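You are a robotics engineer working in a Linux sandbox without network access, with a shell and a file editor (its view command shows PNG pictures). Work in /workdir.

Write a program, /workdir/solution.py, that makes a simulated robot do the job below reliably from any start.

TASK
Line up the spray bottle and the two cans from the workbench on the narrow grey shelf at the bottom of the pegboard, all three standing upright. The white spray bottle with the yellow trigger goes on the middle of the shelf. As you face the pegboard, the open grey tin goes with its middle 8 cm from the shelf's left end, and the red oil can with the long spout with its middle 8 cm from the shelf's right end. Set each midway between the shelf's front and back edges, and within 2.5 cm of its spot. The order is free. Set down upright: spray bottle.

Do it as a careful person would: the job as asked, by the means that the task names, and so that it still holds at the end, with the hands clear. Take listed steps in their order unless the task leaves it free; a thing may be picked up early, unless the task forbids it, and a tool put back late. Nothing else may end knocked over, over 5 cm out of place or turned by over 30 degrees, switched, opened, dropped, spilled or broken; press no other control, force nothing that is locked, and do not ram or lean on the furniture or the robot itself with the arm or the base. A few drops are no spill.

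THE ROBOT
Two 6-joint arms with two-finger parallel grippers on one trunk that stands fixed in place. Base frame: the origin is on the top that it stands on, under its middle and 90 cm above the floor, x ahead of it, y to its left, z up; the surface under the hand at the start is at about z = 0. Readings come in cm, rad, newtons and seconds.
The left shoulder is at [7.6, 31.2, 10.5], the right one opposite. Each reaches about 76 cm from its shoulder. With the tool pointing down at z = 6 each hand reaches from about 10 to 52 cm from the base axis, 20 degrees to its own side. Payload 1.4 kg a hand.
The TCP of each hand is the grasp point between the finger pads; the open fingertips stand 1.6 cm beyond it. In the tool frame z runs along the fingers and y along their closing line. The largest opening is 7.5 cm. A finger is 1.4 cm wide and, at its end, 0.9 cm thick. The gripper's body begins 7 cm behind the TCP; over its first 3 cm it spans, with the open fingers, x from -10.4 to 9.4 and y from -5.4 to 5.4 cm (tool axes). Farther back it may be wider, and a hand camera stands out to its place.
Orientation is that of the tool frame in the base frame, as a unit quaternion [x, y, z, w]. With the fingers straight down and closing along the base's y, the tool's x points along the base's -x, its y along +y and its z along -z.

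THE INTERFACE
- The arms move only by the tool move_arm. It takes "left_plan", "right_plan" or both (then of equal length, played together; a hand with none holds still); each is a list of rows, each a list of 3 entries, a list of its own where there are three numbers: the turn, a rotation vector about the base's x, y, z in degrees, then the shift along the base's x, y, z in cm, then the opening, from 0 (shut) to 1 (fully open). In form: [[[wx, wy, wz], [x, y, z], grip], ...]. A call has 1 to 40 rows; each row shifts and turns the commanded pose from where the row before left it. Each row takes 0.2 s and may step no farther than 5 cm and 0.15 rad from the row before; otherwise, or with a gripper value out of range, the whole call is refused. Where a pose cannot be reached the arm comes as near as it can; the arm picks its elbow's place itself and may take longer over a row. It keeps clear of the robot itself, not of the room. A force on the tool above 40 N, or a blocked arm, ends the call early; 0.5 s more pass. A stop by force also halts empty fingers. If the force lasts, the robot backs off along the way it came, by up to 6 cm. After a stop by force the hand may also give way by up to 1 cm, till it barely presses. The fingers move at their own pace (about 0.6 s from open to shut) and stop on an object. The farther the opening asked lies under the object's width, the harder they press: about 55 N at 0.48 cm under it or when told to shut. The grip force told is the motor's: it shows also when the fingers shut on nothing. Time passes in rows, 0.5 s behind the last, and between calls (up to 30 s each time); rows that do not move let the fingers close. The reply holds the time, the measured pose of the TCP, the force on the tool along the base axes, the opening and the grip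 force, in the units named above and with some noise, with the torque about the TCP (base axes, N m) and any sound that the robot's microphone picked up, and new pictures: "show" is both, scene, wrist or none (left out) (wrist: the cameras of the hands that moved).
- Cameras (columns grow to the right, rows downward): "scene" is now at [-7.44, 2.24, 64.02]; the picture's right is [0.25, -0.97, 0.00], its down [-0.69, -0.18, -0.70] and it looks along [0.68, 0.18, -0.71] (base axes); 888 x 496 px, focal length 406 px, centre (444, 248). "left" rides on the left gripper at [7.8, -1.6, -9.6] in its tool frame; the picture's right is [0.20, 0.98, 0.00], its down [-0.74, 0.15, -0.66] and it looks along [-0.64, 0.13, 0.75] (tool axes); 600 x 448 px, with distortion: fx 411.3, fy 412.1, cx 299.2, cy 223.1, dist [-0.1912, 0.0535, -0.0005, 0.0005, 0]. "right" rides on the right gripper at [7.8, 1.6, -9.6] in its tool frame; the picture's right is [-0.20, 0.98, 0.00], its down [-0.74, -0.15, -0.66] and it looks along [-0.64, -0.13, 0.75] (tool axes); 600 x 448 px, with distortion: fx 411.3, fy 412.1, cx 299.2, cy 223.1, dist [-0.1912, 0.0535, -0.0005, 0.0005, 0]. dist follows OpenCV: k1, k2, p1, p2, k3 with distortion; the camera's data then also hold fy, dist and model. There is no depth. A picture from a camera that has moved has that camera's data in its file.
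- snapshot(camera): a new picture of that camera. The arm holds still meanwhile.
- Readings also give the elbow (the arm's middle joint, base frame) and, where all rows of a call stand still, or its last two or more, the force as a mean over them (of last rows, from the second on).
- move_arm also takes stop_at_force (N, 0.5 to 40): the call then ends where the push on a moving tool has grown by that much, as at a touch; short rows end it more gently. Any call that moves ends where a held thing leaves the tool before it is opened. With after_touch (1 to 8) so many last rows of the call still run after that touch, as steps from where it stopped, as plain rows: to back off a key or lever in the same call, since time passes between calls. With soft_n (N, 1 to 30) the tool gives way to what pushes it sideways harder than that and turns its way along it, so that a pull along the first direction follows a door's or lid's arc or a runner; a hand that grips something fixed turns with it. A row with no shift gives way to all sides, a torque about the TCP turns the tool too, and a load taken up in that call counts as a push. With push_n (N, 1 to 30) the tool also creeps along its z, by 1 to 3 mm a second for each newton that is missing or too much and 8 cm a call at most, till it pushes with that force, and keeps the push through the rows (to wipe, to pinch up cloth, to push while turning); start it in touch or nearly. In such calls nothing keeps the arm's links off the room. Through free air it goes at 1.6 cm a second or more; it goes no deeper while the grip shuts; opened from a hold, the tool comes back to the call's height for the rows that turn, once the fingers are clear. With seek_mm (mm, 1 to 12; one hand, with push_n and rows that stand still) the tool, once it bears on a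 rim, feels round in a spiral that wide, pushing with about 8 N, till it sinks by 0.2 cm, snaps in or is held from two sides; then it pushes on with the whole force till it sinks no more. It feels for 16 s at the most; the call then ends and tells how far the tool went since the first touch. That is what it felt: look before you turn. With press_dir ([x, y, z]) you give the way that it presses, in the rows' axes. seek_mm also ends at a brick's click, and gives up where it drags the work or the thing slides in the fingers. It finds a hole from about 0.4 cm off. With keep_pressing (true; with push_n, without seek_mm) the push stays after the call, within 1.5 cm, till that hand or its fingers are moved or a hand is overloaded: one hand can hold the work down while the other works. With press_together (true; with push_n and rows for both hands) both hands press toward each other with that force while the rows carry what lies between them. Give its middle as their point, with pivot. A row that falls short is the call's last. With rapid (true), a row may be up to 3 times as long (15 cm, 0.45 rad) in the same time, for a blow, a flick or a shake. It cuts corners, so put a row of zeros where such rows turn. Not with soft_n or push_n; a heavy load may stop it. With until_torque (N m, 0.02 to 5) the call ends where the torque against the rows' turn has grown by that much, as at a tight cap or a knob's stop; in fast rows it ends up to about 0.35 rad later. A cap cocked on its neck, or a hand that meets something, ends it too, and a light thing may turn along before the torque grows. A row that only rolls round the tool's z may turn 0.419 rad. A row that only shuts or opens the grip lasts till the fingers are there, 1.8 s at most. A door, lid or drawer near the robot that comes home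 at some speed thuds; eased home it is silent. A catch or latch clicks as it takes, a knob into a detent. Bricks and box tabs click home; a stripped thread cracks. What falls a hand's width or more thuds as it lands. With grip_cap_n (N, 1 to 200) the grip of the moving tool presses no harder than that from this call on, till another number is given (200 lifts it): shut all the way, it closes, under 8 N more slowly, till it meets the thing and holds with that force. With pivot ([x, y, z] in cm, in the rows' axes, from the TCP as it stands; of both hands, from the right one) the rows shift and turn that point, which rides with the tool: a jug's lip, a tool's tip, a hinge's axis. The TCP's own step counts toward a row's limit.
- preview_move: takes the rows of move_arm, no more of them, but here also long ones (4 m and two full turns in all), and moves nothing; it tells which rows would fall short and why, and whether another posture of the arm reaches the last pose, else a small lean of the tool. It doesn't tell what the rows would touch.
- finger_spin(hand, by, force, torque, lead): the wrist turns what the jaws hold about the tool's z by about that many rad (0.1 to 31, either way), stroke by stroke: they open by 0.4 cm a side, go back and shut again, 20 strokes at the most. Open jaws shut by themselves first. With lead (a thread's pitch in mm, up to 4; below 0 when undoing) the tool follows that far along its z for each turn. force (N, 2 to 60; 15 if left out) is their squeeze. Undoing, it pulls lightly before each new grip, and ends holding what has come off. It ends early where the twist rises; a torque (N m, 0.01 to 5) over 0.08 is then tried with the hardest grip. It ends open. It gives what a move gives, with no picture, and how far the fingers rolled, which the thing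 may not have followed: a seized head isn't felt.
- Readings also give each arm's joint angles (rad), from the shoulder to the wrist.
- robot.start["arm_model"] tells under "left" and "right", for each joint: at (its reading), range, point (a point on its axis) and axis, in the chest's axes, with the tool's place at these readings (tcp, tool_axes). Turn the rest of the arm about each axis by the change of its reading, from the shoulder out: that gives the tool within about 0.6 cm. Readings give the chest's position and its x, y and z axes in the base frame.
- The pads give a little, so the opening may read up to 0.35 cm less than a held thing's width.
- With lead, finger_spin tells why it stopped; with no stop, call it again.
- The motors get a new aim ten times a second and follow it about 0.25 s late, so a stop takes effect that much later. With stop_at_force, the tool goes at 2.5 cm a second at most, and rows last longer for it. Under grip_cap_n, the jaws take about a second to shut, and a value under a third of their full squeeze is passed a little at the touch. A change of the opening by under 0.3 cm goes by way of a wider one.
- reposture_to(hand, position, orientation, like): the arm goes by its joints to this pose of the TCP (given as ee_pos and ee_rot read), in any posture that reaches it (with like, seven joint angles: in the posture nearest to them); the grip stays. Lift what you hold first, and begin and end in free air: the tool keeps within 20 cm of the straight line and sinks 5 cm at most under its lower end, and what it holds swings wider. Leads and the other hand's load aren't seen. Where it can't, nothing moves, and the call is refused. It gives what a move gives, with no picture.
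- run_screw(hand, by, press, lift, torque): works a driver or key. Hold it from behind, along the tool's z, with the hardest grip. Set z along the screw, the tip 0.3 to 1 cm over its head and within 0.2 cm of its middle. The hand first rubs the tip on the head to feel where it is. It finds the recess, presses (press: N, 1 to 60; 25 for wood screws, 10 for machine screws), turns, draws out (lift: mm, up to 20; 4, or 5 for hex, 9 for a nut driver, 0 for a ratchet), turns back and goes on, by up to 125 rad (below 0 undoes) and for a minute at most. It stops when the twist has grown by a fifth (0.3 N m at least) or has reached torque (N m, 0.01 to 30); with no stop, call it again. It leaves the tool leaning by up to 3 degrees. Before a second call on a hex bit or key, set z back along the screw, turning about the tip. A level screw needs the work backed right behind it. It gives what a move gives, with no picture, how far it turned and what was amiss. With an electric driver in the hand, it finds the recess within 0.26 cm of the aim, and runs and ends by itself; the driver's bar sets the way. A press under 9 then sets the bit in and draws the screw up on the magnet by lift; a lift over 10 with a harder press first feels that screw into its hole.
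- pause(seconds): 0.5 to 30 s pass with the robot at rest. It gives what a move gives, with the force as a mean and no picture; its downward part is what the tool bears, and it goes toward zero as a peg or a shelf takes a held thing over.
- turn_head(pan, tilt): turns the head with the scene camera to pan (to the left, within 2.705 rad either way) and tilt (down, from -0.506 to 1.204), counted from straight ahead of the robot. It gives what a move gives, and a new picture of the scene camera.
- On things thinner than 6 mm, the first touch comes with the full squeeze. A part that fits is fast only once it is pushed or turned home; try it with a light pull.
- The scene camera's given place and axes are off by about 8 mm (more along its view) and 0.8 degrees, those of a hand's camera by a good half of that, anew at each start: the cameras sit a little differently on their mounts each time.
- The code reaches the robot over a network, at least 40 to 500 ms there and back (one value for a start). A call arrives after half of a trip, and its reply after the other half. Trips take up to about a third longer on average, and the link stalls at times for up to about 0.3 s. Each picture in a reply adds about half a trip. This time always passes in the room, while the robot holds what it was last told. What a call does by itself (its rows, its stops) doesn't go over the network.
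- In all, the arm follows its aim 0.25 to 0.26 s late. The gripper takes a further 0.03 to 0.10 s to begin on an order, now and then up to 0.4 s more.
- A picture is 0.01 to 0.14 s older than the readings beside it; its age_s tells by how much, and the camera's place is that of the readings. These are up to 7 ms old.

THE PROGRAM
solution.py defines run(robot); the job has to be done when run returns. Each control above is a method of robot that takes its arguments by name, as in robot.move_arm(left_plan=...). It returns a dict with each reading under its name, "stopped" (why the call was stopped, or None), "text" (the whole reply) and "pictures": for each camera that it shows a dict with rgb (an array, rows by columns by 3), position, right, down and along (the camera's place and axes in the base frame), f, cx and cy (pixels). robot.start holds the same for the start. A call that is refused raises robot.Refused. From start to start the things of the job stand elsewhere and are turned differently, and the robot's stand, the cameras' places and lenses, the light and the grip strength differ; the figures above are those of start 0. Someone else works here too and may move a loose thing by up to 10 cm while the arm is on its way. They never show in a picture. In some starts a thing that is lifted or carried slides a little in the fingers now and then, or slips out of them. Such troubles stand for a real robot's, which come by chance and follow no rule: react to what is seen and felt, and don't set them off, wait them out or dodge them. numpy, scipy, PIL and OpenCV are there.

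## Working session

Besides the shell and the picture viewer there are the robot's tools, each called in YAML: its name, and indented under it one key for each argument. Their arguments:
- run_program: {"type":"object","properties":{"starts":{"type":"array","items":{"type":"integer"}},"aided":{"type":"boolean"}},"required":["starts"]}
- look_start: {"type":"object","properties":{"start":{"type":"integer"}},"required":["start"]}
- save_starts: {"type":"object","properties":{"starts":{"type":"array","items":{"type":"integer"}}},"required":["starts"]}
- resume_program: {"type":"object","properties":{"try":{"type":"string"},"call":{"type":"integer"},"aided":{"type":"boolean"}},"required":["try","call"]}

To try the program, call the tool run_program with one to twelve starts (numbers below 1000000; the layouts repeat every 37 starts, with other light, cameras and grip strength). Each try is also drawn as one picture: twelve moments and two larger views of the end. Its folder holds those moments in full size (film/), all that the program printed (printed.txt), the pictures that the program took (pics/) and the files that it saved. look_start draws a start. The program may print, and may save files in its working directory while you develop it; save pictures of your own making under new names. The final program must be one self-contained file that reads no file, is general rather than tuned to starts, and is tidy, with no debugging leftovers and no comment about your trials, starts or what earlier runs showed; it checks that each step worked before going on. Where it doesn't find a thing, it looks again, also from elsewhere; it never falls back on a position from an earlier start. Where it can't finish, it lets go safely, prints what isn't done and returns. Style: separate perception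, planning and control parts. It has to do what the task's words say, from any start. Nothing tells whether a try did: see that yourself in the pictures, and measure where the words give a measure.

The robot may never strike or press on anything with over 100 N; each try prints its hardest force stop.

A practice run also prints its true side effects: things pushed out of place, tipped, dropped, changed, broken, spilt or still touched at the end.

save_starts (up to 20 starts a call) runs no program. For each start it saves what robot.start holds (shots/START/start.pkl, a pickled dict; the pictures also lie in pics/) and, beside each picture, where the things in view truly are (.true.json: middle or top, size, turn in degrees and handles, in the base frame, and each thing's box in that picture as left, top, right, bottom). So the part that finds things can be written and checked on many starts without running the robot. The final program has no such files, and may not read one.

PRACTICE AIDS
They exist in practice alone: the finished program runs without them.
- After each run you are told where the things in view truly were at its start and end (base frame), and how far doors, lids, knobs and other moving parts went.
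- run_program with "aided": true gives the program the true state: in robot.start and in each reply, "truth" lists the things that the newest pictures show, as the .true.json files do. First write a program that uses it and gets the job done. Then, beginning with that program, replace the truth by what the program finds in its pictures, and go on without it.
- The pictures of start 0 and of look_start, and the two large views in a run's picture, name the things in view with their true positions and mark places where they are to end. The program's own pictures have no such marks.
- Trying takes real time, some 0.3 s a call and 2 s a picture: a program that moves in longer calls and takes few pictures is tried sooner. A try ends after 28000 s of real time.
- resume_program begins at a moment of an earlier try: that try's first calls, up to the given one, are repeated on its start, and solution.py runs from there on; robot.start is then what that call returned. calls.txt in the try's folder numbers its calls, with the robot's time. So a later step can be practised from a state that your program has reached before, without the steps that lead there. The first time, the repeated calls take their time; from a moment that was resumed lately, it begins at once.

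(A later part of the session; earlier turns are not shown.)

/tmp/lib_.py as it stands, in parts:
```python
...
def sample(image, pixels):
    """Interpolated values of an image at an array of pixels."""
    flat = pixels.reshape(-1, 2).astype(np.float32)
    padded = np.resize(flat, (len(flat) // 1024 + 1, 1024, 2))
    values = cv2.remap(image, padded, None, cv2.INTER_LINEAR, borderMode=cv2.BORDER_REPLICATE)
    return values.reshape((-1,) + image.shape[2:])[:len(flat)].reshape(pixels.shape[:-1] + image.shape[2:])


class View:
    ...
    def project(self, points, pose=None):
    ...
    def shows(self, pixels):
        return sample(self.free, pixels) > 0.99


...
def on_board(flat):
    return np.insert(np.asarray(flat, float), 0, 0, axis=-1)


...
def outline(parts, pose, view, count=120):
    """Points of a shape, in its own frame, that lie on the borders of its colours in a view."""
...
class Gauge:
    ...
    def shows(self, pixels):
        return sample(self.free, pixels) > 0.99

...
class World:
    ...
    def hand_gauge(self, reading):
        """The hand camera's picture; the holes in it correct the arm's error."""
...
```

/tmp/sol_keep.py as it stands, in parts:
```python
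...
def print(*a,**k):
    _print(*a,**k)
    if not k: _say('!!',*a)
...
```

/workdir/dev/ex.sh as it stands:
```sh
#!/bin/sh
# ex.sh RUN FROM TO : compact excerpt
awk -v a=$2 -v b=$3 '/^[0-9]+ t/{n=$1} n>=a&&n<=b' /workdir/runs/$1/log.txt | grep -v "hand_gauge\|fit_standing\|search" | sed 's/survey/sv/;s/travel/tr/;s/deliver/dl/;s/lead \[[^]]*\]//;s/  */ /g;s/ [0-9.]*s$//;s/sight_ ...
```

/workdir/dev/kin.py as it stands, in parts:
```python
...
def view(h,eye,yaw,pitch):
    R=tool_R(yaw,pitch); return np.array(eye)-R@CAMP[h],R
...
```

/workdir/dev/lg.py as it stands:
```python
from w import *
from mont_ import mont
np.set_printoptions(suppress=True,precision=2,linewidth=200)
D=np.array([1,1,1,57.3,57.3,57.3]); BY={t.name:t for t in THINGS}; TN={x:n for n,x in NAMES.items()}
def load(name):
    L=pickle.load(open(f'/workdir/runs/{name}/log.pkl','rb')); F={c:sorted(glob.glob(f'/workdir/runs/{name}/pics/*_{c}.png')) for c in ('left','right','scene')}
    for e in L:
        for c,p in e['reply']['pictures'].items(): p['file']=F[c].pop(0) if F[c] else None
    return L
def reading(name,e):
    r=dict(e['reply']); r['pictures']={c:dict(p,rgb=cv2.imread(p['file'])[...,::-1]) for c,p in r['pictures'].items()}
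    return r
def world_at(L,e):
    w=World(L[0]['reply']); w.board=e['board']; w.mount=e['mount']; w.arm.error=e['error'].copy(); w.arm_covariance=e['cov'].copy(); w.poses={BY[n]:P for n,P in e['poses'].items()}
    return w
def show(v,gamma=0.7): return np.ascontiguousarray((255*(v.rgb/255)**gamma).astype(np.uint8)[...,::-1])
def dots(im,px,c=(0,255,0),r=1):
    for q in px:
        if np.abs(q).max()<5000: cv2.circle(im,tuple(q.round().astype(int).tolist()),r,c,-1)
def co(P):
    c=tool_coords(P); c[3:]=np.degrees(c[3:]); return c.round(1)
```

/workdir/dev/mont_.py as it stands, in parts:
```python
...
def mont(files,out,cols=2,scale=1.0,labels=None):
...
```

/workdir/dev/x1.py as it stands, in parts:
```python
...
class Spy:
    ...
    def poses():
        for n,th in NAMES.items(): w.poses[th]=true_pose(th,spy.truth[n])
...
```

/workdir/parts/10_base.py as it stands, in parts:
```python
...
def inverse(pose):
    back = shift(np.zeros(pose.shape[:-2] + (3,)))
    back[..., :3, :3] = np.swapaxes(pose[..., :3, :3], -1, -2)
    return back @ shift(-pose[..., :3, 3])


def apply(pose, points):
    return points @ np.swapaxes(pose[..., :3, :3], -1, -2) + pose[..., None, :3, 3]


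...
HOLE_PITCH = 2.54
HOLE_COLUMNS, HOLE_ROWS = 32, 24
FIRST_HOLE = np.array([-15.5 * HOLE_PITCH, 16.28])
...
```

```bash
cd /workdir/dev; head -45 ../runs/015_start21/log.txt | cut -c1-170; ls ../runs/015_start21/pics | head -30; cat mont_.py r1.py
```

```text
1 t1 find_board/<genexpr>/turn_head rows 0  [15.9 53.5 13.8  0.3  0.1 89.9] w 7.5 lead [0. 0. 0. 0. 0. 0.] F [ 0. -1. -1.] 
2 t6 advance/survey/rise rows 18  [16.  53.4 28.8  3.2 27.2 76.9] w 7.5 lead [0. 0. 0. 0. 0. 0.] F [-2.  0. -1.] 
3 t8 advance/survey/travel rows 8  [22.1 52.6 29.9  7.4 18.3 56.5] w 7.5 lead [0. 0. 0. 0. 0. 0.] F [ 0. -1. -1.] 
4 t9 advance/survey/travel/watch/look rows 1 scene [22.  52.6 29.9  7.4 18.3 56.5] w 7.5 lead [0. 0. 0. 0. 0. 0.] F [ 0. -1. -0.] 
5 t11 advance/survey/travel rows 8  [24.4 48.6 33.  15.   0.6 42.1] w 7.5 lead [0. 0. 0. 0. 0. 0.] F [0. 1. 2.] 
6 t12 advance/survey rows 1 wrist [24.4 48.6 33.  15.   0.6 42.1] w 7.5 lead [0. 0. 0. 0. 0. 0.] F [ 1. -0.  0.] 
      calibrate_mount q0.92 0.2s
7 t13 advance/survey/look rows 1 both [24.4 48.6 33.  15.   0.6 42.1] w 7.5 lead [0. 0. 0. 0. 0. 0.] F [ 0.  0. -1.] 
      hand_gauge holes 150 doubt [0.1 0.1 0.1 0.1 0.1 0.1] 0.1s
      search gre q0.86 s1.00 err [ 0.18 -0.31  0.02] tilt 0.0/0 yaw -90 true [32.5, 36.0, 3.0] 0.6s
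      search spr q0.78 s1.00 err [ 0.34 -0.01 -0.06] tilt 0.0/0 yaw 1 true [45.8, 30.3, 11.2] 3.0s
      search oil q0.81 s1.00 err [ 0.37 -0.21 -0.05] tilt 0.0/0 yaw 16 true [41.4, 18.4, 9.4] 1.5s
== transfer oil can cost 15 [40.5 20.4  9.5 -1.3  0.  15. ] -> [51.9 23.1 35.3 30.8  0.  15. ]
8 t18 advance/pick rows 2  [22.3 48.4 33.4 15.9  1.7 41.6] w 6.51 lead [0. 0. 0. 0. 0. 0.] F [1. 2. 2.] 
9 t20 advance/pick/travel rows 8  [25.3 41.3 27.7 11.3  1.2 35.5] w 6.51 lead [0. 0. 0. 0. 0. 0.] F [-0.  1.  2.] 
10 t21 advance/pick/travel/watch/look rows 1 both [25.3 41.3 27.7 11.2  1.1 35.5] w 6.51 lead [0. 0. 0. 0. 0. 0.] F [ 1.  1. -0.] 
      hand_gauge holes 119 doubt [0.1 0.1 0.1 0.1 0.1 0.1] 0.1s
11 t24 advance/pick/travel rows 8  [28.4 34.4 22.1  7.   0.8 28.6] w 6.51 lead [0. 0. 0. 0. 0. 0.] F [-0.  0.  3.] 
12 t24 advance/pick/travel/watch/look rows 1 both [28.4 34.4 22.1  7.   0.8 28.6] w 6.51 lead [0. 0. 0. 0. 0. 0.] F [-1.  0.  2.] 
      hand_gauge holes 113 doubt [0.1 0.1 0.1 0.1 0.1 0.1] 0.2s
13 t27 advance/pick/travel rows 7  [31.5 27.5 16.6  2.6  0.6 21.9] w 6.51 lead [0. 0. 0. 0. 0. 0.] F [-0.  2.  2.] 
14 t28 advance/pick/travel/watch/look rows 1 both [31.5 27.5 16.6  2.6  0.6 21.9] w 6.51 lead [0. 0. 0. 0. 0. 0.] F [0. 1. 3.] 
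      hand_gauge holes 84 doubt [0.1 0.1 0.1 0.1 0.1 0.1] 0.1s
      fit_standing gre q0.53 s0.08 err [ 0.21 -0.3   0.02] tilt 0.0/0 yaw -90 true [32.5, 36.0, 3.0] 0.1s
      search gre q0.57 s0.14 err [-1.23 12.19  0.02] tilt 0.0/0 yaw -90 true [32.5, 36.0, 3.0] 0.3s
15 t31 advance/pick/travel rows 8  [34.6 20.5 11.  -1.5  0.2 15.5] w 6.51 lead [0. 0. 0. 0. 0. 0.] F [1. 0. 2.] 
16 t32 advance/pick/watch/look rows 1 both [34.6 20.6 11.  -1.4  0.1 15.2] w 6.51 lead [0. 0. 0. 0. 0. 0.] F [ 0. -0.  2.] 
      hand_gauge holes 41 doubt [0.1 0.1 0.1 0.1 0.1 0.1] 1.2s
      fit_standing gre q0.85 s0.33 err [ 0.17 -0.42  0.02] tilt 0.0/0 yaw -90 true [32.5, 36.0, 3.0] 0.7s
      search gre q0.85 s0.34 err [ 0.29 -0.41  0.02] tilt 0.0/0 yaw -90 true [32.5, 36.0, 3.0] 0.6s
      fit_standing oil q0.76 s0.29 err [ 0.45 -0.24 -0.05] tilt 0.0/0 yaw 15 true [41.4, 18.4, 9.4] 0.1s
      search oil q0.70 s0.13 err [-5.67  9.14 -0.05] tilt 0.0/0 yaw -82 true [41.4, 18.4, 9.4] 0.7s
      sight oil q0.12 s0.43 err [ 0.55 -0.76 -0.14] tilt 0.0/0 yaw 15 true [41.4, 18.4, 9.4] 0.2s
!! Looking again: the hand camera does not show the oil can.
17 t38 advance/survey/rise rows 20  [34.7 20.5 32.  -1.7  0.1 14.5] w 6.51 lead [0. 0. 0. 0. 0. 0.] F [ 0.  1. -2.] 
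18 t41 advance/survey/travel rows 8  [31.4 29.9 32.4  4.1 -0.1 23.2] w 6.51 lead [0. 0. 0. 0. 0. 0.] F [ 1. -2.  1.] 
19 t42 advance/survey/travel/watch/look rows 1 both [31.4 29.9 32.4  4.2 -0.2 23.2] w 6.51 lead [0. 0. 0. 0. 0. 0.] F [-0. -1. -0.] 
      hand_gauge holes 207 doubt [0.1 0.1 0.1 0.1 0.1 0.1] 0.2s
20 t45 advance/survey/travel rows 8  [27.8 39.1 32.7  9.7 -0.  32.7] w 6.51 lead [0. 0. 0. 0. 0. 0.] F [1. 1. 3.] 
21 t46 advance/survey/travel/watch/look rows 1 both [27.8 39.1 32.7  9.5 -0.1 32.7] w 6.51 lead [0. 0. 0. 0. 0. 0.] F [ 0. -0.  1.] 
      hand_gauge holes 182 doubt [0.1 0.1 0.1 0.1 0.1 0.1] 0.1s
22 t48 advance/survey/travel rows 8  [24.3 48.4 33.  15.2 -0.1 41.9] w 6.51 lead [0. 0. 0. 0. 0. 0.] F [ 0. -3. -3.] 
23 t49 advance/survey/look rows 1 both [24.3 48.4 33.  15.2 -0.1 41.9] w 6.51 lead [0. 0. 0. 0. 0. 0.] F [ 0. -2. -3.] 
      hand_gauge holes 125 doubt [0.1 0.1 0.1 0.1 0.1 0.1] 1.4s
== transfer oil can cost 14 [40.5 20.4  9.5 -3.7  0.  15. ] -> [51.9 23.1 35.3 30.8  0.  15. ]
000_left.json
000_left.png
000_right.json
000_right.png
000_scene.json
000_scene.png
001_scene.json
001_scene.png
005_scene.json
005_scene.png
007_left.json
007_left.png
008_left.json
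008_left.png
008_scene.json
008_scene.png
012_left.json
012_left.png
012_scene.json
012_scene.png
014_left.json
014_left.png
014_scene.json
014_scene.png
016_left.json
016_left.png
016_scene.json
016_scene.png
018_left.json
018_left.png
import sys,cv2,numpy as np
def mont(files,out,cols=2,scale=1.0,labels=None):
    ims=[cv2.imread(f) if isinstance(f,str) else f for f in files]
    h=max(i.shape[0] for i in ims); w=max(i.shape[1] for i in ims)
    rows=(len(ims)+cols-1)//cols
    M=np.zeros((rows*h,cols*w,3),np.uint8)
    for k,i in enumerate(ims):
        r,c=divmod(k,cols); M[r*h:r*h+i.shape[0],c*w:c*w+i.shape[1]]=i
        lab=labels[k] if labels else (files[k][-34:] if isinstance(files[k],str) else str(k))
        cv2.putText(M,lab,(c*w+5,r*h+18),0,0.6,(0,255,0),2)
    if scale!=1: M=cv2.resize(M,None,fx=scale,fy=scale,interpolation=cv2.INTER_AREA if scale<1 else cv2.INTER_CUBIC)
    cv2.imwrite(out,M)
if __name__=='__main__':
    mont(sys.argv[4:],sys.argv[1],int(sys.argv[2]),float(sys.argv[3]))
"""replay of holds"""
from d1 import *
def holds(name):
    L=load(name); seq=None
    sh=[e['truth']['pegboard shelf'] for e in L if 'pegboard shelf' in e['truth']][0]
    for e in L[1:]:
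        if e['grip'] is None or e['reply']['left_grip_width']<.15:
            if seq: yield seq
            seq=None; continue
        if seq is None: seq=[]; g0=e['grip']
        if 'left' in e['reply']['pictures']:
            r=reading(name,e); w=world_at(L,e); gs=[w.hand_gauge(r)]
            if 'scene' in r['pictures'] and w.tool_doubt(r)[:3].max()<=.35: gs.append(w.head_gauge(r))
            off=np.r_[w.board[:2,3]-np.array(sh['top'][:2])-[5,0],0]
            th=BY[e['thing']]; seq.append((e,r,w,gs,th,e['truth'][TN[th]],off,g0))
def err(th,P,t,off):
    c=apply(P,np.array([-.8*(th is BOTTLE),0,th.height/2]))[0]
    return np.r_[c-off-t['centre'],np.degrees(lean(P))-t['tilt']]
def replay(runs,variants):
    for name in runs:
        for seq in holds(name):
            if len(seq)<3: continue
            th=seq[0][4]; line='%s %s z%2.0f n%2d'%(name[4:].ljust(7),th.name[:3],seq[0][7][2,3],len(seq))
            for v in variants:
                grip=seq[0][7]; E=[]; state={}
                for e,r,w,gs,th,t,off,_ in seq:
                    P=v(w,th,grip,gs,r,state); grip=inverse(P)@w.tool(r); E.append(err(th,P,t,off))
                E=np.array(E); line+=' | %5.2f %5.2f %5.2f %4.1f mx %.1f'%(*E[-2],np.linalg.norm(E[:,:3],axis=1).max())
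            print(line,flush=True)
def fixed(w,th,grip,gs,r,state): return w.tool(r)@inverse(grip)
def now(w,th,grip,gs,r,state): return w.sight_held(th,grip,gs,r).pose
def slid(w,th,grip,gs,r,state):
    # pretend that the thing slid: start from a wrong grip
    rng=state.setdefault('rng',np.random.default_rng(1)); tool=w.tool(r); g=inverse(state.get('good',grip))
    state['good']=inverse(w.sight_held(th,inverse(g),gs,r).pose)@tool
    P=tool@inverse(state['good']); P=shift([0,0,rng.uniform(.5,2)])@vary(tool,np.array([0,0,0,0,rng.normal()*.1,0]))@P
    return w.sight_held(th,inverse(P)@tool,gs,r).pose
if __name__=='__main__': replay(RUNS[int(sys.argv[1])::2],[now,slid])
```

```bash
cd /workdir/dev; cat w.py | head -20; cat > z1.py <<'EOF'
from lg import *
ims=[]
for name,n in (('015_start9',14),('015_start21',16)):
    L=load(name); e=[x for x in L if x['n']==n][0]; r=reading(name,e); w=world_at(L,e)
    g=w.hand_gauge(r); print(name,g.white)
    im=np.ascontiguousarray(g.view.rgb.astype(np.uint8)[...,::-1]); th=BY[e['thing']]
    o=outline(th.parts,w.poses[th],g.view); dots(im,g.view.project(apply(w.poses[th],o.points)))
    columns, rows = np.mgrid[1:HOLE_COLUMNS - 2, 5:HOLE_ROWS - 2] + 0.5
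    px=g.view.project(on_board(FIRST_HOLE + HOLE_PITCH * np.stack([columns, rows], -1)), inverse(w.board)@g.view.pose); px=px[g.view.shows(px)]; dots(im,px,(0,0,255),2); print(len(px), sample(g.view.rgb,px)[:30].round())
    ims.append(im)
mont(ims,'/workdir/v/a.png',2,1.0)
EOF
OMP_NUM_THREADS=1 python z1.py
```

```text
import pickle,sys,time,json,glob
import numpy as np
src=''.join(open(f).read() for f in sorted(glob.glob('/workdir/parts/[123]*.py')))
import os
with open('/tmp/lib_%d'%os.getpid(),'w') as _f: _f.write(src)
os.replace('/tmp/lib_%d'%os.getpid(),'/tmp/lib_.py'); sys.path.insert(0,'/tmp'); sys.dont_write_bytecode=True
from lib_ import *
import lib_
NAMES={'nut tin':TIN,'degreaser spray bottle':BOTTLE,'oil can':OIL_CAN}
def truth(i):
    T={}
    for c in ['left','right','scene']:
        for t in json.load(open(f'/workdir/shots/{i}/pics/000_{c}.true.json'))['things']: T[t['name']]=t
    if 'pegboard shelf' not in T:
        s=T['bench scale']['centre']; T['pegboard shelf']={'top':[s[0]+5.4,s[1]+67,25.8]}
    return T
def true_pose(th,t):
    P=shift([t['centre'][0],t['centre'][1],t['foot_top_z'][0]])@turn(2,deg(t['yaw']))
    return P@shift([0.8,0,0]) if th is BOTTLE else P
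def start(i): return pickle.load(open(f'/workdir/shots/{i}/start.pkl','rb'))
015_start9 [140.1  117.16  78.66]
24 [[ 94.  89.  80.]
 [ 96.  98.  96.]
 [138. 139. 137.]
 [136. 128. 112.]
 [162. 134.  54.]
 [160. 132.  50.]
 [147. 117.  29.]
 [150. 125.  62.]
 [ 79.  70.  53.]
 [ 91.  66.  19.]
 [144. 117.  34.]
 [142. 115.  35.]
 [144. 117.  35.]
 [ 68.  56.  29.]
 [108. 106.  99.]
 [104. 102.  96.]
 [ 90.  84.  73.]
 [ 69.  59.  41.]
 [130. 130. 126.]
 [ 30.  28.  25.]
 [ 56.  50.  39.]
 [119. 115. 104.]
 [ 85.  79.  68.]
 [ 86.  80.  69.]]
015_start21 [174.31 167.88 158.07]
43 [[ 96.  84.  69.]
 [160. 152. 143.]
 [157. 151. 141.]
 [175. 168. 157.]
 [ 93.  83.  67.]
 [153. 146. 136.]
 [162. 155. 145.]
 [180. 172. 162.]
 [ 91.  81.  66.]
 [160. 153. 143.]
 [165. 158. 148.]
 [ 89.  78.  63.]
 [161. 154. 144.]
 [165. 158. 150.]
 [ 88.  78.  63.]
 [165. 158. 148.]
 [168. 161. 152.]
 [ 89.  78.  64.]
 [170. 162. 153.]
 [168. 161. 153.]
 [ 92.  81.  68.]
 [169. 162. 152.]
 [168. 161. 152.]
 [ 93.  83.  70.]
 [176. 169. 159.]
 [176. 169. 160.]
 [100.  90.  76.]
 [101.  90.  76.]
 [175. 168. 159.]
 [102.  92.  78.]]
```

View /workdir/v/a.png

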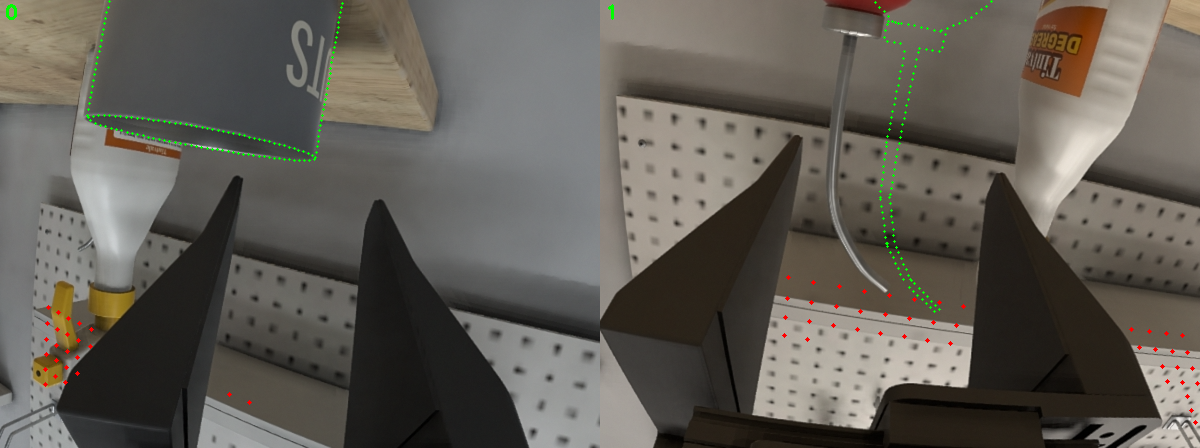

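```bash
cd /workdir/dev; cat > z2.py <<'EOF'
from lg import *
ims=[]
name='015_start21'; L=load(name)
for n in (7,10,12,14):
    e=[x for x in L if x['n']==n][0]; r=reading(name,e); w=world_at(L,e)
    print(n,'before',(w.arm.error*np.r_[1,1,1,[57.3]*6]).round(2))
    g=w.hand_gauge(r); print('   after',(w.arm.error*np.r_[1,1,1,[57.3]*6]).round(2),g.white)
    im=np.ascontiguousarray(g.view.rgb.astype(np.uint8)[...,::-1])
    columns, rows = np.mgrid[0:HOLE_COLUMNS, 0:HOLE_ROWS]
    px=g.view.project(on_board(FIRST_HOLE + HOLE_PITCH * np.stack([columns, rows], -1)), inverse(w.board)@g.view.pose); px=px[g.view.shows(px)]; dots(im,px,(0,0,255),1)
    ims.append(im)
mont(ims,'/workdir/v/a.png',2,1.0)
EOF
OMP_NUM_THREADS=1 python z2.py
```

```text
7 before [0. 0. 0. 0. 0. 0. 0. 0. 0.]
   after [-1.59 -0.27 -0.03  0.98 -0.7  -0.21  0.07 -0.17  0.36] [179.55 174.05 163.27]
10 before [-1.59 -0.27 -0.03  0.98 -0.7  -0.21  0.07 -0.17  0.36]
   after [-1.96 -0.89  0.05  0.71  0.26 -0.53 -0.86 -0.47 -0.02] [181.75 175.77 165.03]
12 before [-1.73 -0.86  0.09  1.14 -0.22 -0.25 -0.68 -0.23  0.2 ]
   after [-1.99 -1.17  0.22  1.22  0.21  0.19 -1.6  -0.1   0.33] [174.8  169.03 158.97]
14 before [-1.97 -1.06  0.12  0.71  0.08  0.12 -1.51 -0.47  0.19]
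   after [-1.9  -1.23  0.02  1.36  0.25 -0.26 -1.22  0.05  0.53] [187.5  180.98 170.47]
```

View /workdir/v/a.png

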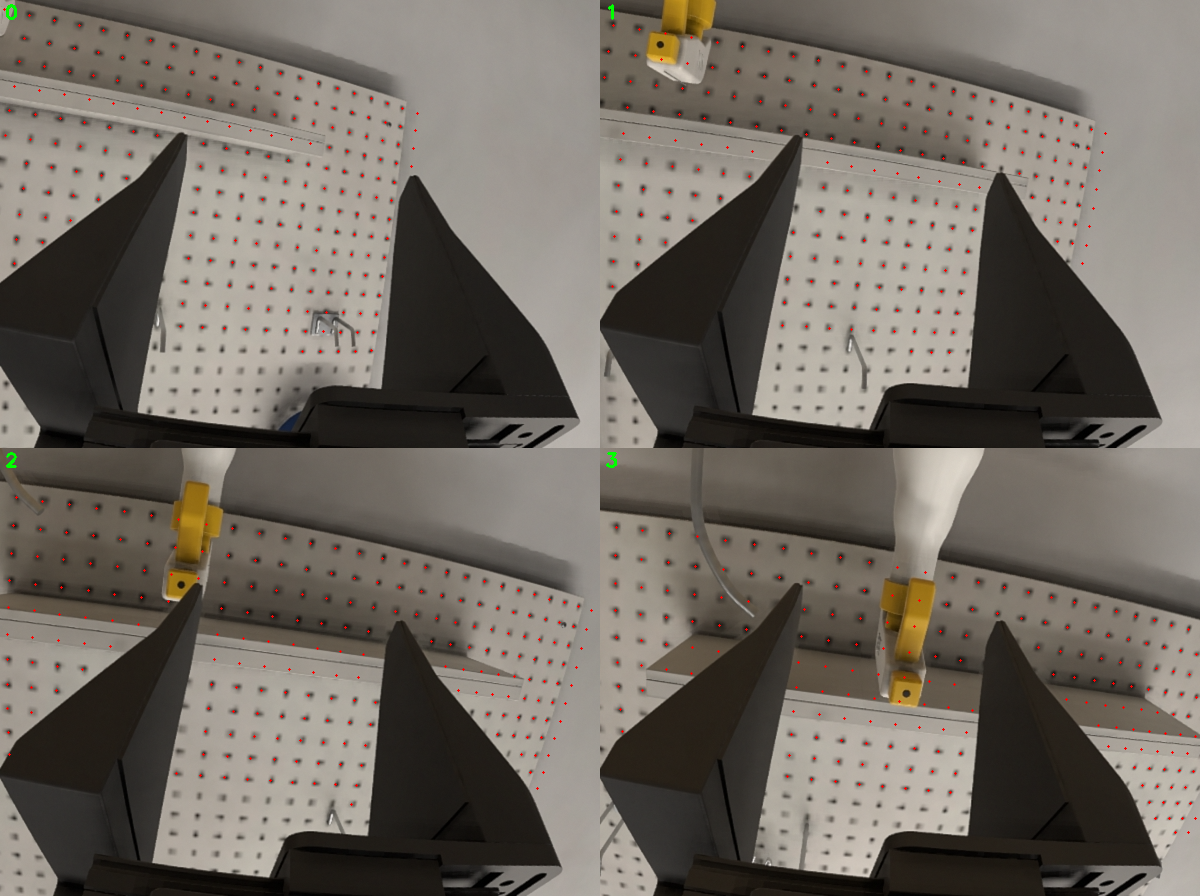

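```bash
cd /workdir/dev; cat > z3.py <<'EOF'
from lg import *
import lib_
old=lib_.edge_evidence; REC=[]
def ee(view,camera,offsets):
    v=old(view,camera,offsets); REC.append((offsets,v,camera)); return v
lib_.edge_evidence=ee
oreg=lib_.register
def reg(view,camera,doubt):
    r=oreg(view,camera,doubt); REC.append((camera,doubt,r)); return r
lib_.register=reg
for d in sorted(glob.glob('/workdir/runs/01[035]_start*')):
    name=d.split('/')[-1]; L=load(name)
    e=[x for x in L if x.get('mount') is not None and 'left' in x['reply']['pictures']][0]
    r=reading(name,e); w=world_at(L,e); REC.clear(); g=w.hand_gauge(r)
    (off,v,cam),(exp,doubt,res)=REC
    base=np.rint((res[0][1:3,3]-cam[1:3,3])/HOLE_PITCH).astype(int); V={tuple(o-base):x for o,x in zip(off,v)}
    print(name,'shift',(res[0][:3,3]-exp[:3,3]).round(1),'doubt',doubt.round(1),'n',res[2],'ev y-,y+,z-,z+',np.array([V[k]-V[0,0] for k in ((-1,0),(1,0),(0,-1),(0,1))]).round(1))
EOF
OMP_NUM_THREADS=1 python z3.py
```

```text
010_start0 shift [ 1.6 -0.3  0. ] doubt [1.5 0.8] n 113 ev y-,y+,z-,z+ [-4.5 -8.4 -7.8 -3.4]
010_start10 shift [-0.4 -0.3 -0.2] doubt [1.5 0.8] n 106 ev y-,y+,z-,z+ [-3.8 -8.5 -8.5 -3.5]
010_start14 shift [-0.   1.5  0.1] doubt [1.5 0.8] n 150 ev y-,y+,z-,z+ [ -2.8  -4.5 -11.7  -4.8]
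010_start16 shift [-1.  -0.2 -0.1] doubt [1.5 0.8] n 131 ev y-,y+,z-,z+ [ -4.9  -9.1 -10.4  -4.9]
010_start22 shift [0.7 0.6 0.4] doubt [1.5 0.8] n 92 ev y-,y+,z-,z+ [-4.8 -9.1 -5.2 -1.8]
010_start3 shift [-0.4  0.5 -0.2] doubt [1.5 0.8] n 72 ev y-,y+,z-,z+ [-3.6 -7.8 -6.5 -2.4]
010_start34 shift [-2.5  1.8  0. ] doubt [1.5 0.8] n 163 ev y-,y+,z-,z+ [ -1.3  -3.2 -12.3  -5.7]
010_start7 shift [-1.7  1.8  0.4] doubt [1.5 0.8] n 185 ev y-,y+,z-,z+ [ -2.8 -11.1 -11.1  -4.5]
013_start12 shift [-1.1  1.9 -0. ] doubt [1.5 0.8] n 185 ev y-,y+,z-,z+ [ -1.8  -5.9 -12.3  -5.2]
013_start14 shift [-0.   1.5  0.1] doubt [1.5 0.8] n 152 ev y-,y+,z-,z+ [ -2.8  -4.5 -11.7  -4.8]
013_start28 shift [-0.7 -0.   0.1] doubt [1.5 0.8] n 68 ev y-,y+,z-,z+ [-4.1 -8.5 -5.9 -2.1]
013_start3 shift [-0.4  0.5 -0.3] doubt [1.5 0.8] n 77 ev y-,y+,z-,z+ [-4.1 -7.8 -7.2 -2.4]
013_start34 shift [-2.5  1.9 -0.1] doubt [1.5 0.8] n 170 ev y-,y+,z-,z+ [ -1.4  -3.2 -12.3  -5.7]
013_start6 shift [0.5 0.9 0.1] doubt [1.5 0.8] n 136 ev y-,y+,z-,z+ [-1.7 -9.1 -9.8 -3.8]
015_start1 shift [ 0.6 -1.5 -0.2] doubt [1.5 0.8] n 105 ev y-,y+,z-,z+ [-1.  -1.9 -9.1 -4.1]
015_start11 shift [-1.1 -1.7 -0.2] doubt [1.5 0.8] n 144 ev y-,y+,z-,z+ [ -1.7  -2.6 -13.7  -7.3]
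015_start15 shift [ 1.8  0.9 -0.3] doubt [1.5 0.8] n 167 ev y-,y+,z-,z+ [ -1.   -2.6 -12.4  -5.8]
015_start17 shift [-1.6  1.8  0.2] doubt [1.5 0.8] n 90 ev y-,y+,z-,z+ [-4.4 -8.4 -6.5 -1.8]
015_start18 shift [ 2.5  0.5 -0.3] doubt [1.5 0.8] n 121 ev y-,y+,z-,z+ [ -4.4  -8.4 -10.4  -5.5]
015_start19 shift [ 1.4 -0.8 -0.2] doubt [1.5 0.8] n 76 ev y-,y+,z-,z+ [-4.1 -7.8 -8.5 -4.4]
015_start2 shift [1.4 1.8 0.1] doubt [1.5 0.8] n 124 ev y-,y+,z-,z+ [-4.8 -9.1 -9.8 -4.4]
015_start20 shift [ 0.   0.5 -0.2] doubt [1.5 0.8] n 122 ev y-,y+,z-,z+ [ -4.8  -9.1 -10.4  -5.1]
015_start21 shift [-2.  -0.3  0.2] doubt [1.5 0.8] n 150 ev y-,y+,z-,z+ [ -1.4   1.  -12.   -5.6]
015_start4 shift [ 0.  -1.6 -0.3] doubt [1.5 0.8] n 104 ev y-,y+,z-,z+ [ -4.   -7.8 -10.4  -4.4]
015_start8 shift [ 0.8 -0.7 -0.4] doubt [1.5 0.8] n 75 ev y-,y+,z-,z+ [-4.  -7.8 -7.1 -3. ]
015_start9 shift [-0.7  0.5 -0.1] doubt [1.5 0.8] n 74 ev y-,y+,z-,z+ [-4.6 -9.1 -5.8 -2.4]
```

```bash
cd /workdir/dev; ./ex.sh 015_start15 122 131; echo; ./ex.sh 015_start15 144 153; echo; ./ex.sh 015_start1 73 83; echo; ./ex.sh 015_start11 146 155;  echo; ./ex.sh 015_start11 70 80; echo; ./ex.sh 015_start20 22 31
```

```text
122 t233 advance/pick rows 6 [33.4 35.5 20.8 -1.4 -0.4 0.7] w 7.48 F [ 0. -0. 2.] 
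124  sight spr q0.74 s0.39 err [-0.05 0.17 -0.01] tilt 0.1/0 yaw -0 true [31.6, 34.8, 11.2]
125 t236 advance/pick rows 2 [33.6 35.6 21.1 -1.8 -0.1 -0.1] w 2.42 F [ 0. -0. -1.] 
126  H spr q0.75 s0.27 err [-0.15 0.12 -0.14] tilt 0.5/0 yaw -0 true [31.7, 34.8, 11.3] ng1 grip [ 0.2 0. 0.1 -0.2 -0.5 0.3]
127 t241 advance/pick rows 11 [34.1 35.6 25.1 -1.8 2.1 -3.3] w 0.32 F [-0. 1. -3.] 
128 t242 advance/pick rows 3 [34. 35.7 25.3 -1.6 2.2 -3.3] w 0.0 F [-1. -1. -3.] stopped in row 3 (left hand): the held thing left the tool; the comma
!! Looking again: a move ended early (stopped in row 3 (left hand): the held thing left the tool; the commanded pose is now the measured one).
129 !! Looking again: the spray bottle is not in the fingers.
130 t246 advance/sv/rise rows 11 [33.9 35.5 36. -1.8 2.3 -3.8] w 0.0 F [-1. 1. -3.] 
131 t248 advance/sv/tr rows 8 [29.2 42. 34.7 6.4 1.2 18.7] w 0.0 F [ 1. -1. -4.] 

144 t270 advance/pick rows 6 [32.9 35.3 20.9 -0.2 -0.1 0.6] w 7.48 F [ 2. -1. 1.] 
145  sight spr q0.73 s0.38 err [-0.13 0.17 -0.01] tilt 0.1/0 yaw -0 true [31.2, 34.4, 11.2]
146 t273 advance/pick rows 2 [33.1 35.1 20.9 -0.4 -0.1 0.6] w 2.39 F [1. 0. 0.] 
147  H spr q0.75 s0.26 err [-0.09 0.12 -0.05] tilt 0.6/0 yaw -0 true [31.1, 34.4, 11.2] ng1 grip [ 0.2 0. -0.2 -0.4 0.1 0.3]
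148 t277 advance/pick rows 11 [33.2 35.2 23.1 -0.1 -0.1 0.8] w 2.39 F [-1. -1. -4.] 
149  H spr q0.70 s0.61 err [-0.15 0.08 -0.14] tilt 1.5/1 yaw -0 true [31.1, 34.4, 13.2] ng2 grip [ 0.2 0. -0.2 -0.4 0.1 0.3]
150 t282 advance/dl/tr rows 10 [37.2 35.9 34.5 -4.9 2.6 -3.7] w 0.01 F [ 1. -0. 1.] stopped in row 10 (left hand): the held thing left the tool; the c
!! Looking again: a move ended early (stopped in row 10 (left hand): the held thing left the tool; the commanded pose is now the measured one).
151 !! Looking again: the spray bottle is not in the fingers.
152 t284 advance/sv/rise rows 4 [37.1 35.8 36.3 -5.1 2.8 -4.3] w 0.01 F [-1. -0. -3.] 
153 t286 advance/sv/tr rows 7 [33. 39.9 35.3 1.8 1.8 10.8] w 0.01 F [-0. -1. -3.] 

73  sight spr q0.80 s0.48 err [-0.16 0.06 -0.1 ] tilt 0.1/0 yaw -0 true [31.9, 17.1, 11.2]
74 t158 advance/pick rows 2 [31.5 17. 20.8 -0.1 -0.1 10.4] w 2.38 F [ 0. -0. -0.] 
75  H spr q0.82 s0.33 err [-0.05 0.07 -0.05] tilt 0.4/0 yaw -0 true [31.9, 17.1, 11.2] ng1 grip [-0. 0.1 -0.1 -0.3 0.8 0.5]
76 t163 advance/pick rows 9 [31.6 17. 23. -0.3 0.5 11.1] w 2.38 F [ 1. 0. -7.] 
78  H spr q0.68 s0.46 err [ 0.07 0.12 -0.09] tilt 0.9/1 yaw -1 true [31.6, 17.1, 13.4] ng2 grip [-0. 0.1 -0.1 -0.3 0.8 0.5]
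79 t170 advance/dl/tr rows 10 [33.7 23.4 34.4 -0.5 -2.5 6.9] w 0.0 F [-1. -1. -2.] 
80 t171 advance/dl/tr rows 3 [33.6 23.4 34.4 -0.5 -2.5 6.9] w 0.0 F [ 0. 0. -2.] stopped in row 1 (left hand): the held thing left the tool; the comma
!! Looking again: a move ended early (stopped in row 1 (left hand): the held thing left the tool; the commanded pose is now the measured one).
81 !! Looking again: the spray bottle is not in the fingers.
82 t174 advance/sv/tr rows 7 [30.5 31.8 34.2 4.8 -2.1 17.9] w 0.0 F [ 0. -1. -3.] 
83 !! Looking again: the spray bottle is not where it was thought to be.

146  sight spr q0.76 s0.45 err [-0.19 0.02 -0.07] tilt 0.0/0 yaw -0 true [37.3, 19.1, 11.2]
147 t274 advance/pick rows 7 [36.3 16.7 21. -0.3 -0.2 -0.1] w 7.5 F [-2. 1. -2.] 
148  sight spr q0.73 s0.32 err [-0.1 0.05 -0.05] tilt 0.1/0 yaw -0 true [37.3, 19.1, 11.2]
149 t277 advance/pick rows 2 [36.3 16.7 21. -0.5 -0.4 -0.1] w 2.38 F [ 0. -1. 0.] 
150  H spr q0.74 s0.23 err [-0.18 0.08 -0.06] tilt 0.4/0 yaw -1 true [37.3, 19.0, 11.2] ng1 grip [ 0.1 0. 0. -0.5 -0.5 0.2]
151 t281 advance/pick rows 11 [36.4 16.5 24.9 -0.8 -2.7 -3.4] w 0.0 F [-1. 2. -2.] 
152 t282 advance/pick rows 3 [36.5 16.5 25. -0.7 -2.8 -3.6] w 0.0 F [ 1. -1. 2.] stopped in row 2 (left hand): the held thing left the tool; the comma
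!! Looking again: a move ended early (stopped in row 2 (left hand): the held thing left the tool; the commanded pose is now the measured one).
153 !! Looking again: the spray bottle is not in the fingers.
154 t285 advance/sv/rise rows 11 [36.5 16.6 35.7 -0.9 -3.2 -4. ] w 0.0 F [-1. 1. -4.] 
155 t288 advance/sv/tr rows 7 [33.5 24.5 35.2 3.1 -2.1 7.2] w 0.0 F [-0. 1. -4.] 

70  sight gre q0.60 s0.65 err [-0.03 0.28 -0.1 ] tilt 0.2/0 yaw 173 true [45.4, 35.8, 3.0]
71 t137 advance/pick rows 2 [44.2 37.6 5.2 14.8 0. 26.7] w 0.85 F [-0. -1. 1.] 
72  H gre q0.57 s0.58 err [ 0.04 0.2 -0.13] tilt 0.6/1 yaw 166 true [45.8, 36.1, 3.0] ng1 grip [-0.4 -0.4 -0. -0.2 -0.8 -0. ]
73 t140 advance/pick rows 5 [44.1 37.5 5.9 14.8 0.1 27.5] w 0.85 F [-3. -1. -3.] 
74  H gre q0.60 s0.61 err [ 0.08 0.16 -0.12] tilt 1.3/0 yaw 166 true [45.6, 36.0, 3.7] ng1 grip [-0.4 -0.4 -0. -0.2 -0.8 -0. ]
75 t145 advance/dl/tr rows 10 [40.8 39.6 14.8 9. 0.3 28. ] w 0.85 F [ 1. 1. -4.] 
76  H gre q0.76 s1.30 err [ 0.14 0.05 -0.1 ] tilt 1.8/1 yaw 166 true [41.9, 38.1, 12.4] ng2 grip [-0.4 -0.4 -0. -0.2 -0.8 -0. ]
77 t148 advance/dl/tr rows 10 [38.4 38.9 22.4 9.8 -0.1 26.4] w 0.01 F [1. 1. 2.] stopped in row 9 (left hand): the held thing left the tool; the comma
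!! Looking again: a move ended early (stopped in row 9 (left hand): the held thing left the tool; the commanded pose is now the measured one).
78 !! Looking again: the grey tin is not in the fingers.
79 t152 advance/sv/rise rows 9 [38.5 38.9 30. 9.8 -0. 25.8] w 0.01 F [-1. -1. -3.] 
80 t154 advance/sv/tr rows 7 [31.5 43.5 31.7 12.9 0.1 33.4] w 0.01 F [-1. -1. -4.] 

22 t39 advance/pick rows 2 [50. 30.8 5.1 15.1 -0.2 30.6] w 0.83 F [-1. -1. 2.] 
23  H gre q0.50 s0.29 err [-0.31 0.04 -0.2 ] tilt 0.6/0 yaw 83 true [50.7, 26.4, 3.0] ng1 grip [ 0. -0.2 0.1 0.3 0.5 0.2]
24 t42 advance/pick rows 5 [49.9 30.8 5.6 15. 0.1 31.1] w 0.83 F [ 1. 0. -3.] 
26  H gre q0.54 s0.49 err [ 1.06 0.67 -1.77] tilt 1.3/0 yaw 83 true [50.6, 26.5, 3.8] ng1 grip [-1.2 -0.8 1.8 -0.1 2.1 0.1]
27 t48 advance/dl/tr rows 10 [43.2 31.4 10.9 26.9 -0.1 29.6] w 0.01 F [ 3. -1. -0.] 
28 !! Looking again: a move ended early (stopped in row 1 (left hand): the held thing left the tool; the commanded pose is now the measured one).
29 !! Looking again: the grey tin is not in the fingers.
30 t54 advance/sv/rise rows 18 [43.6 31.3 28.9 26.7 0.4 29.6] w 0.01 F [-2. 2. -4.] 
31 t56 advance/sv/tr rows 7 [37.2 36.9 30.3 23.2 0.3 33.5] w 0.01 F [-0. -1. -3.] 
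```

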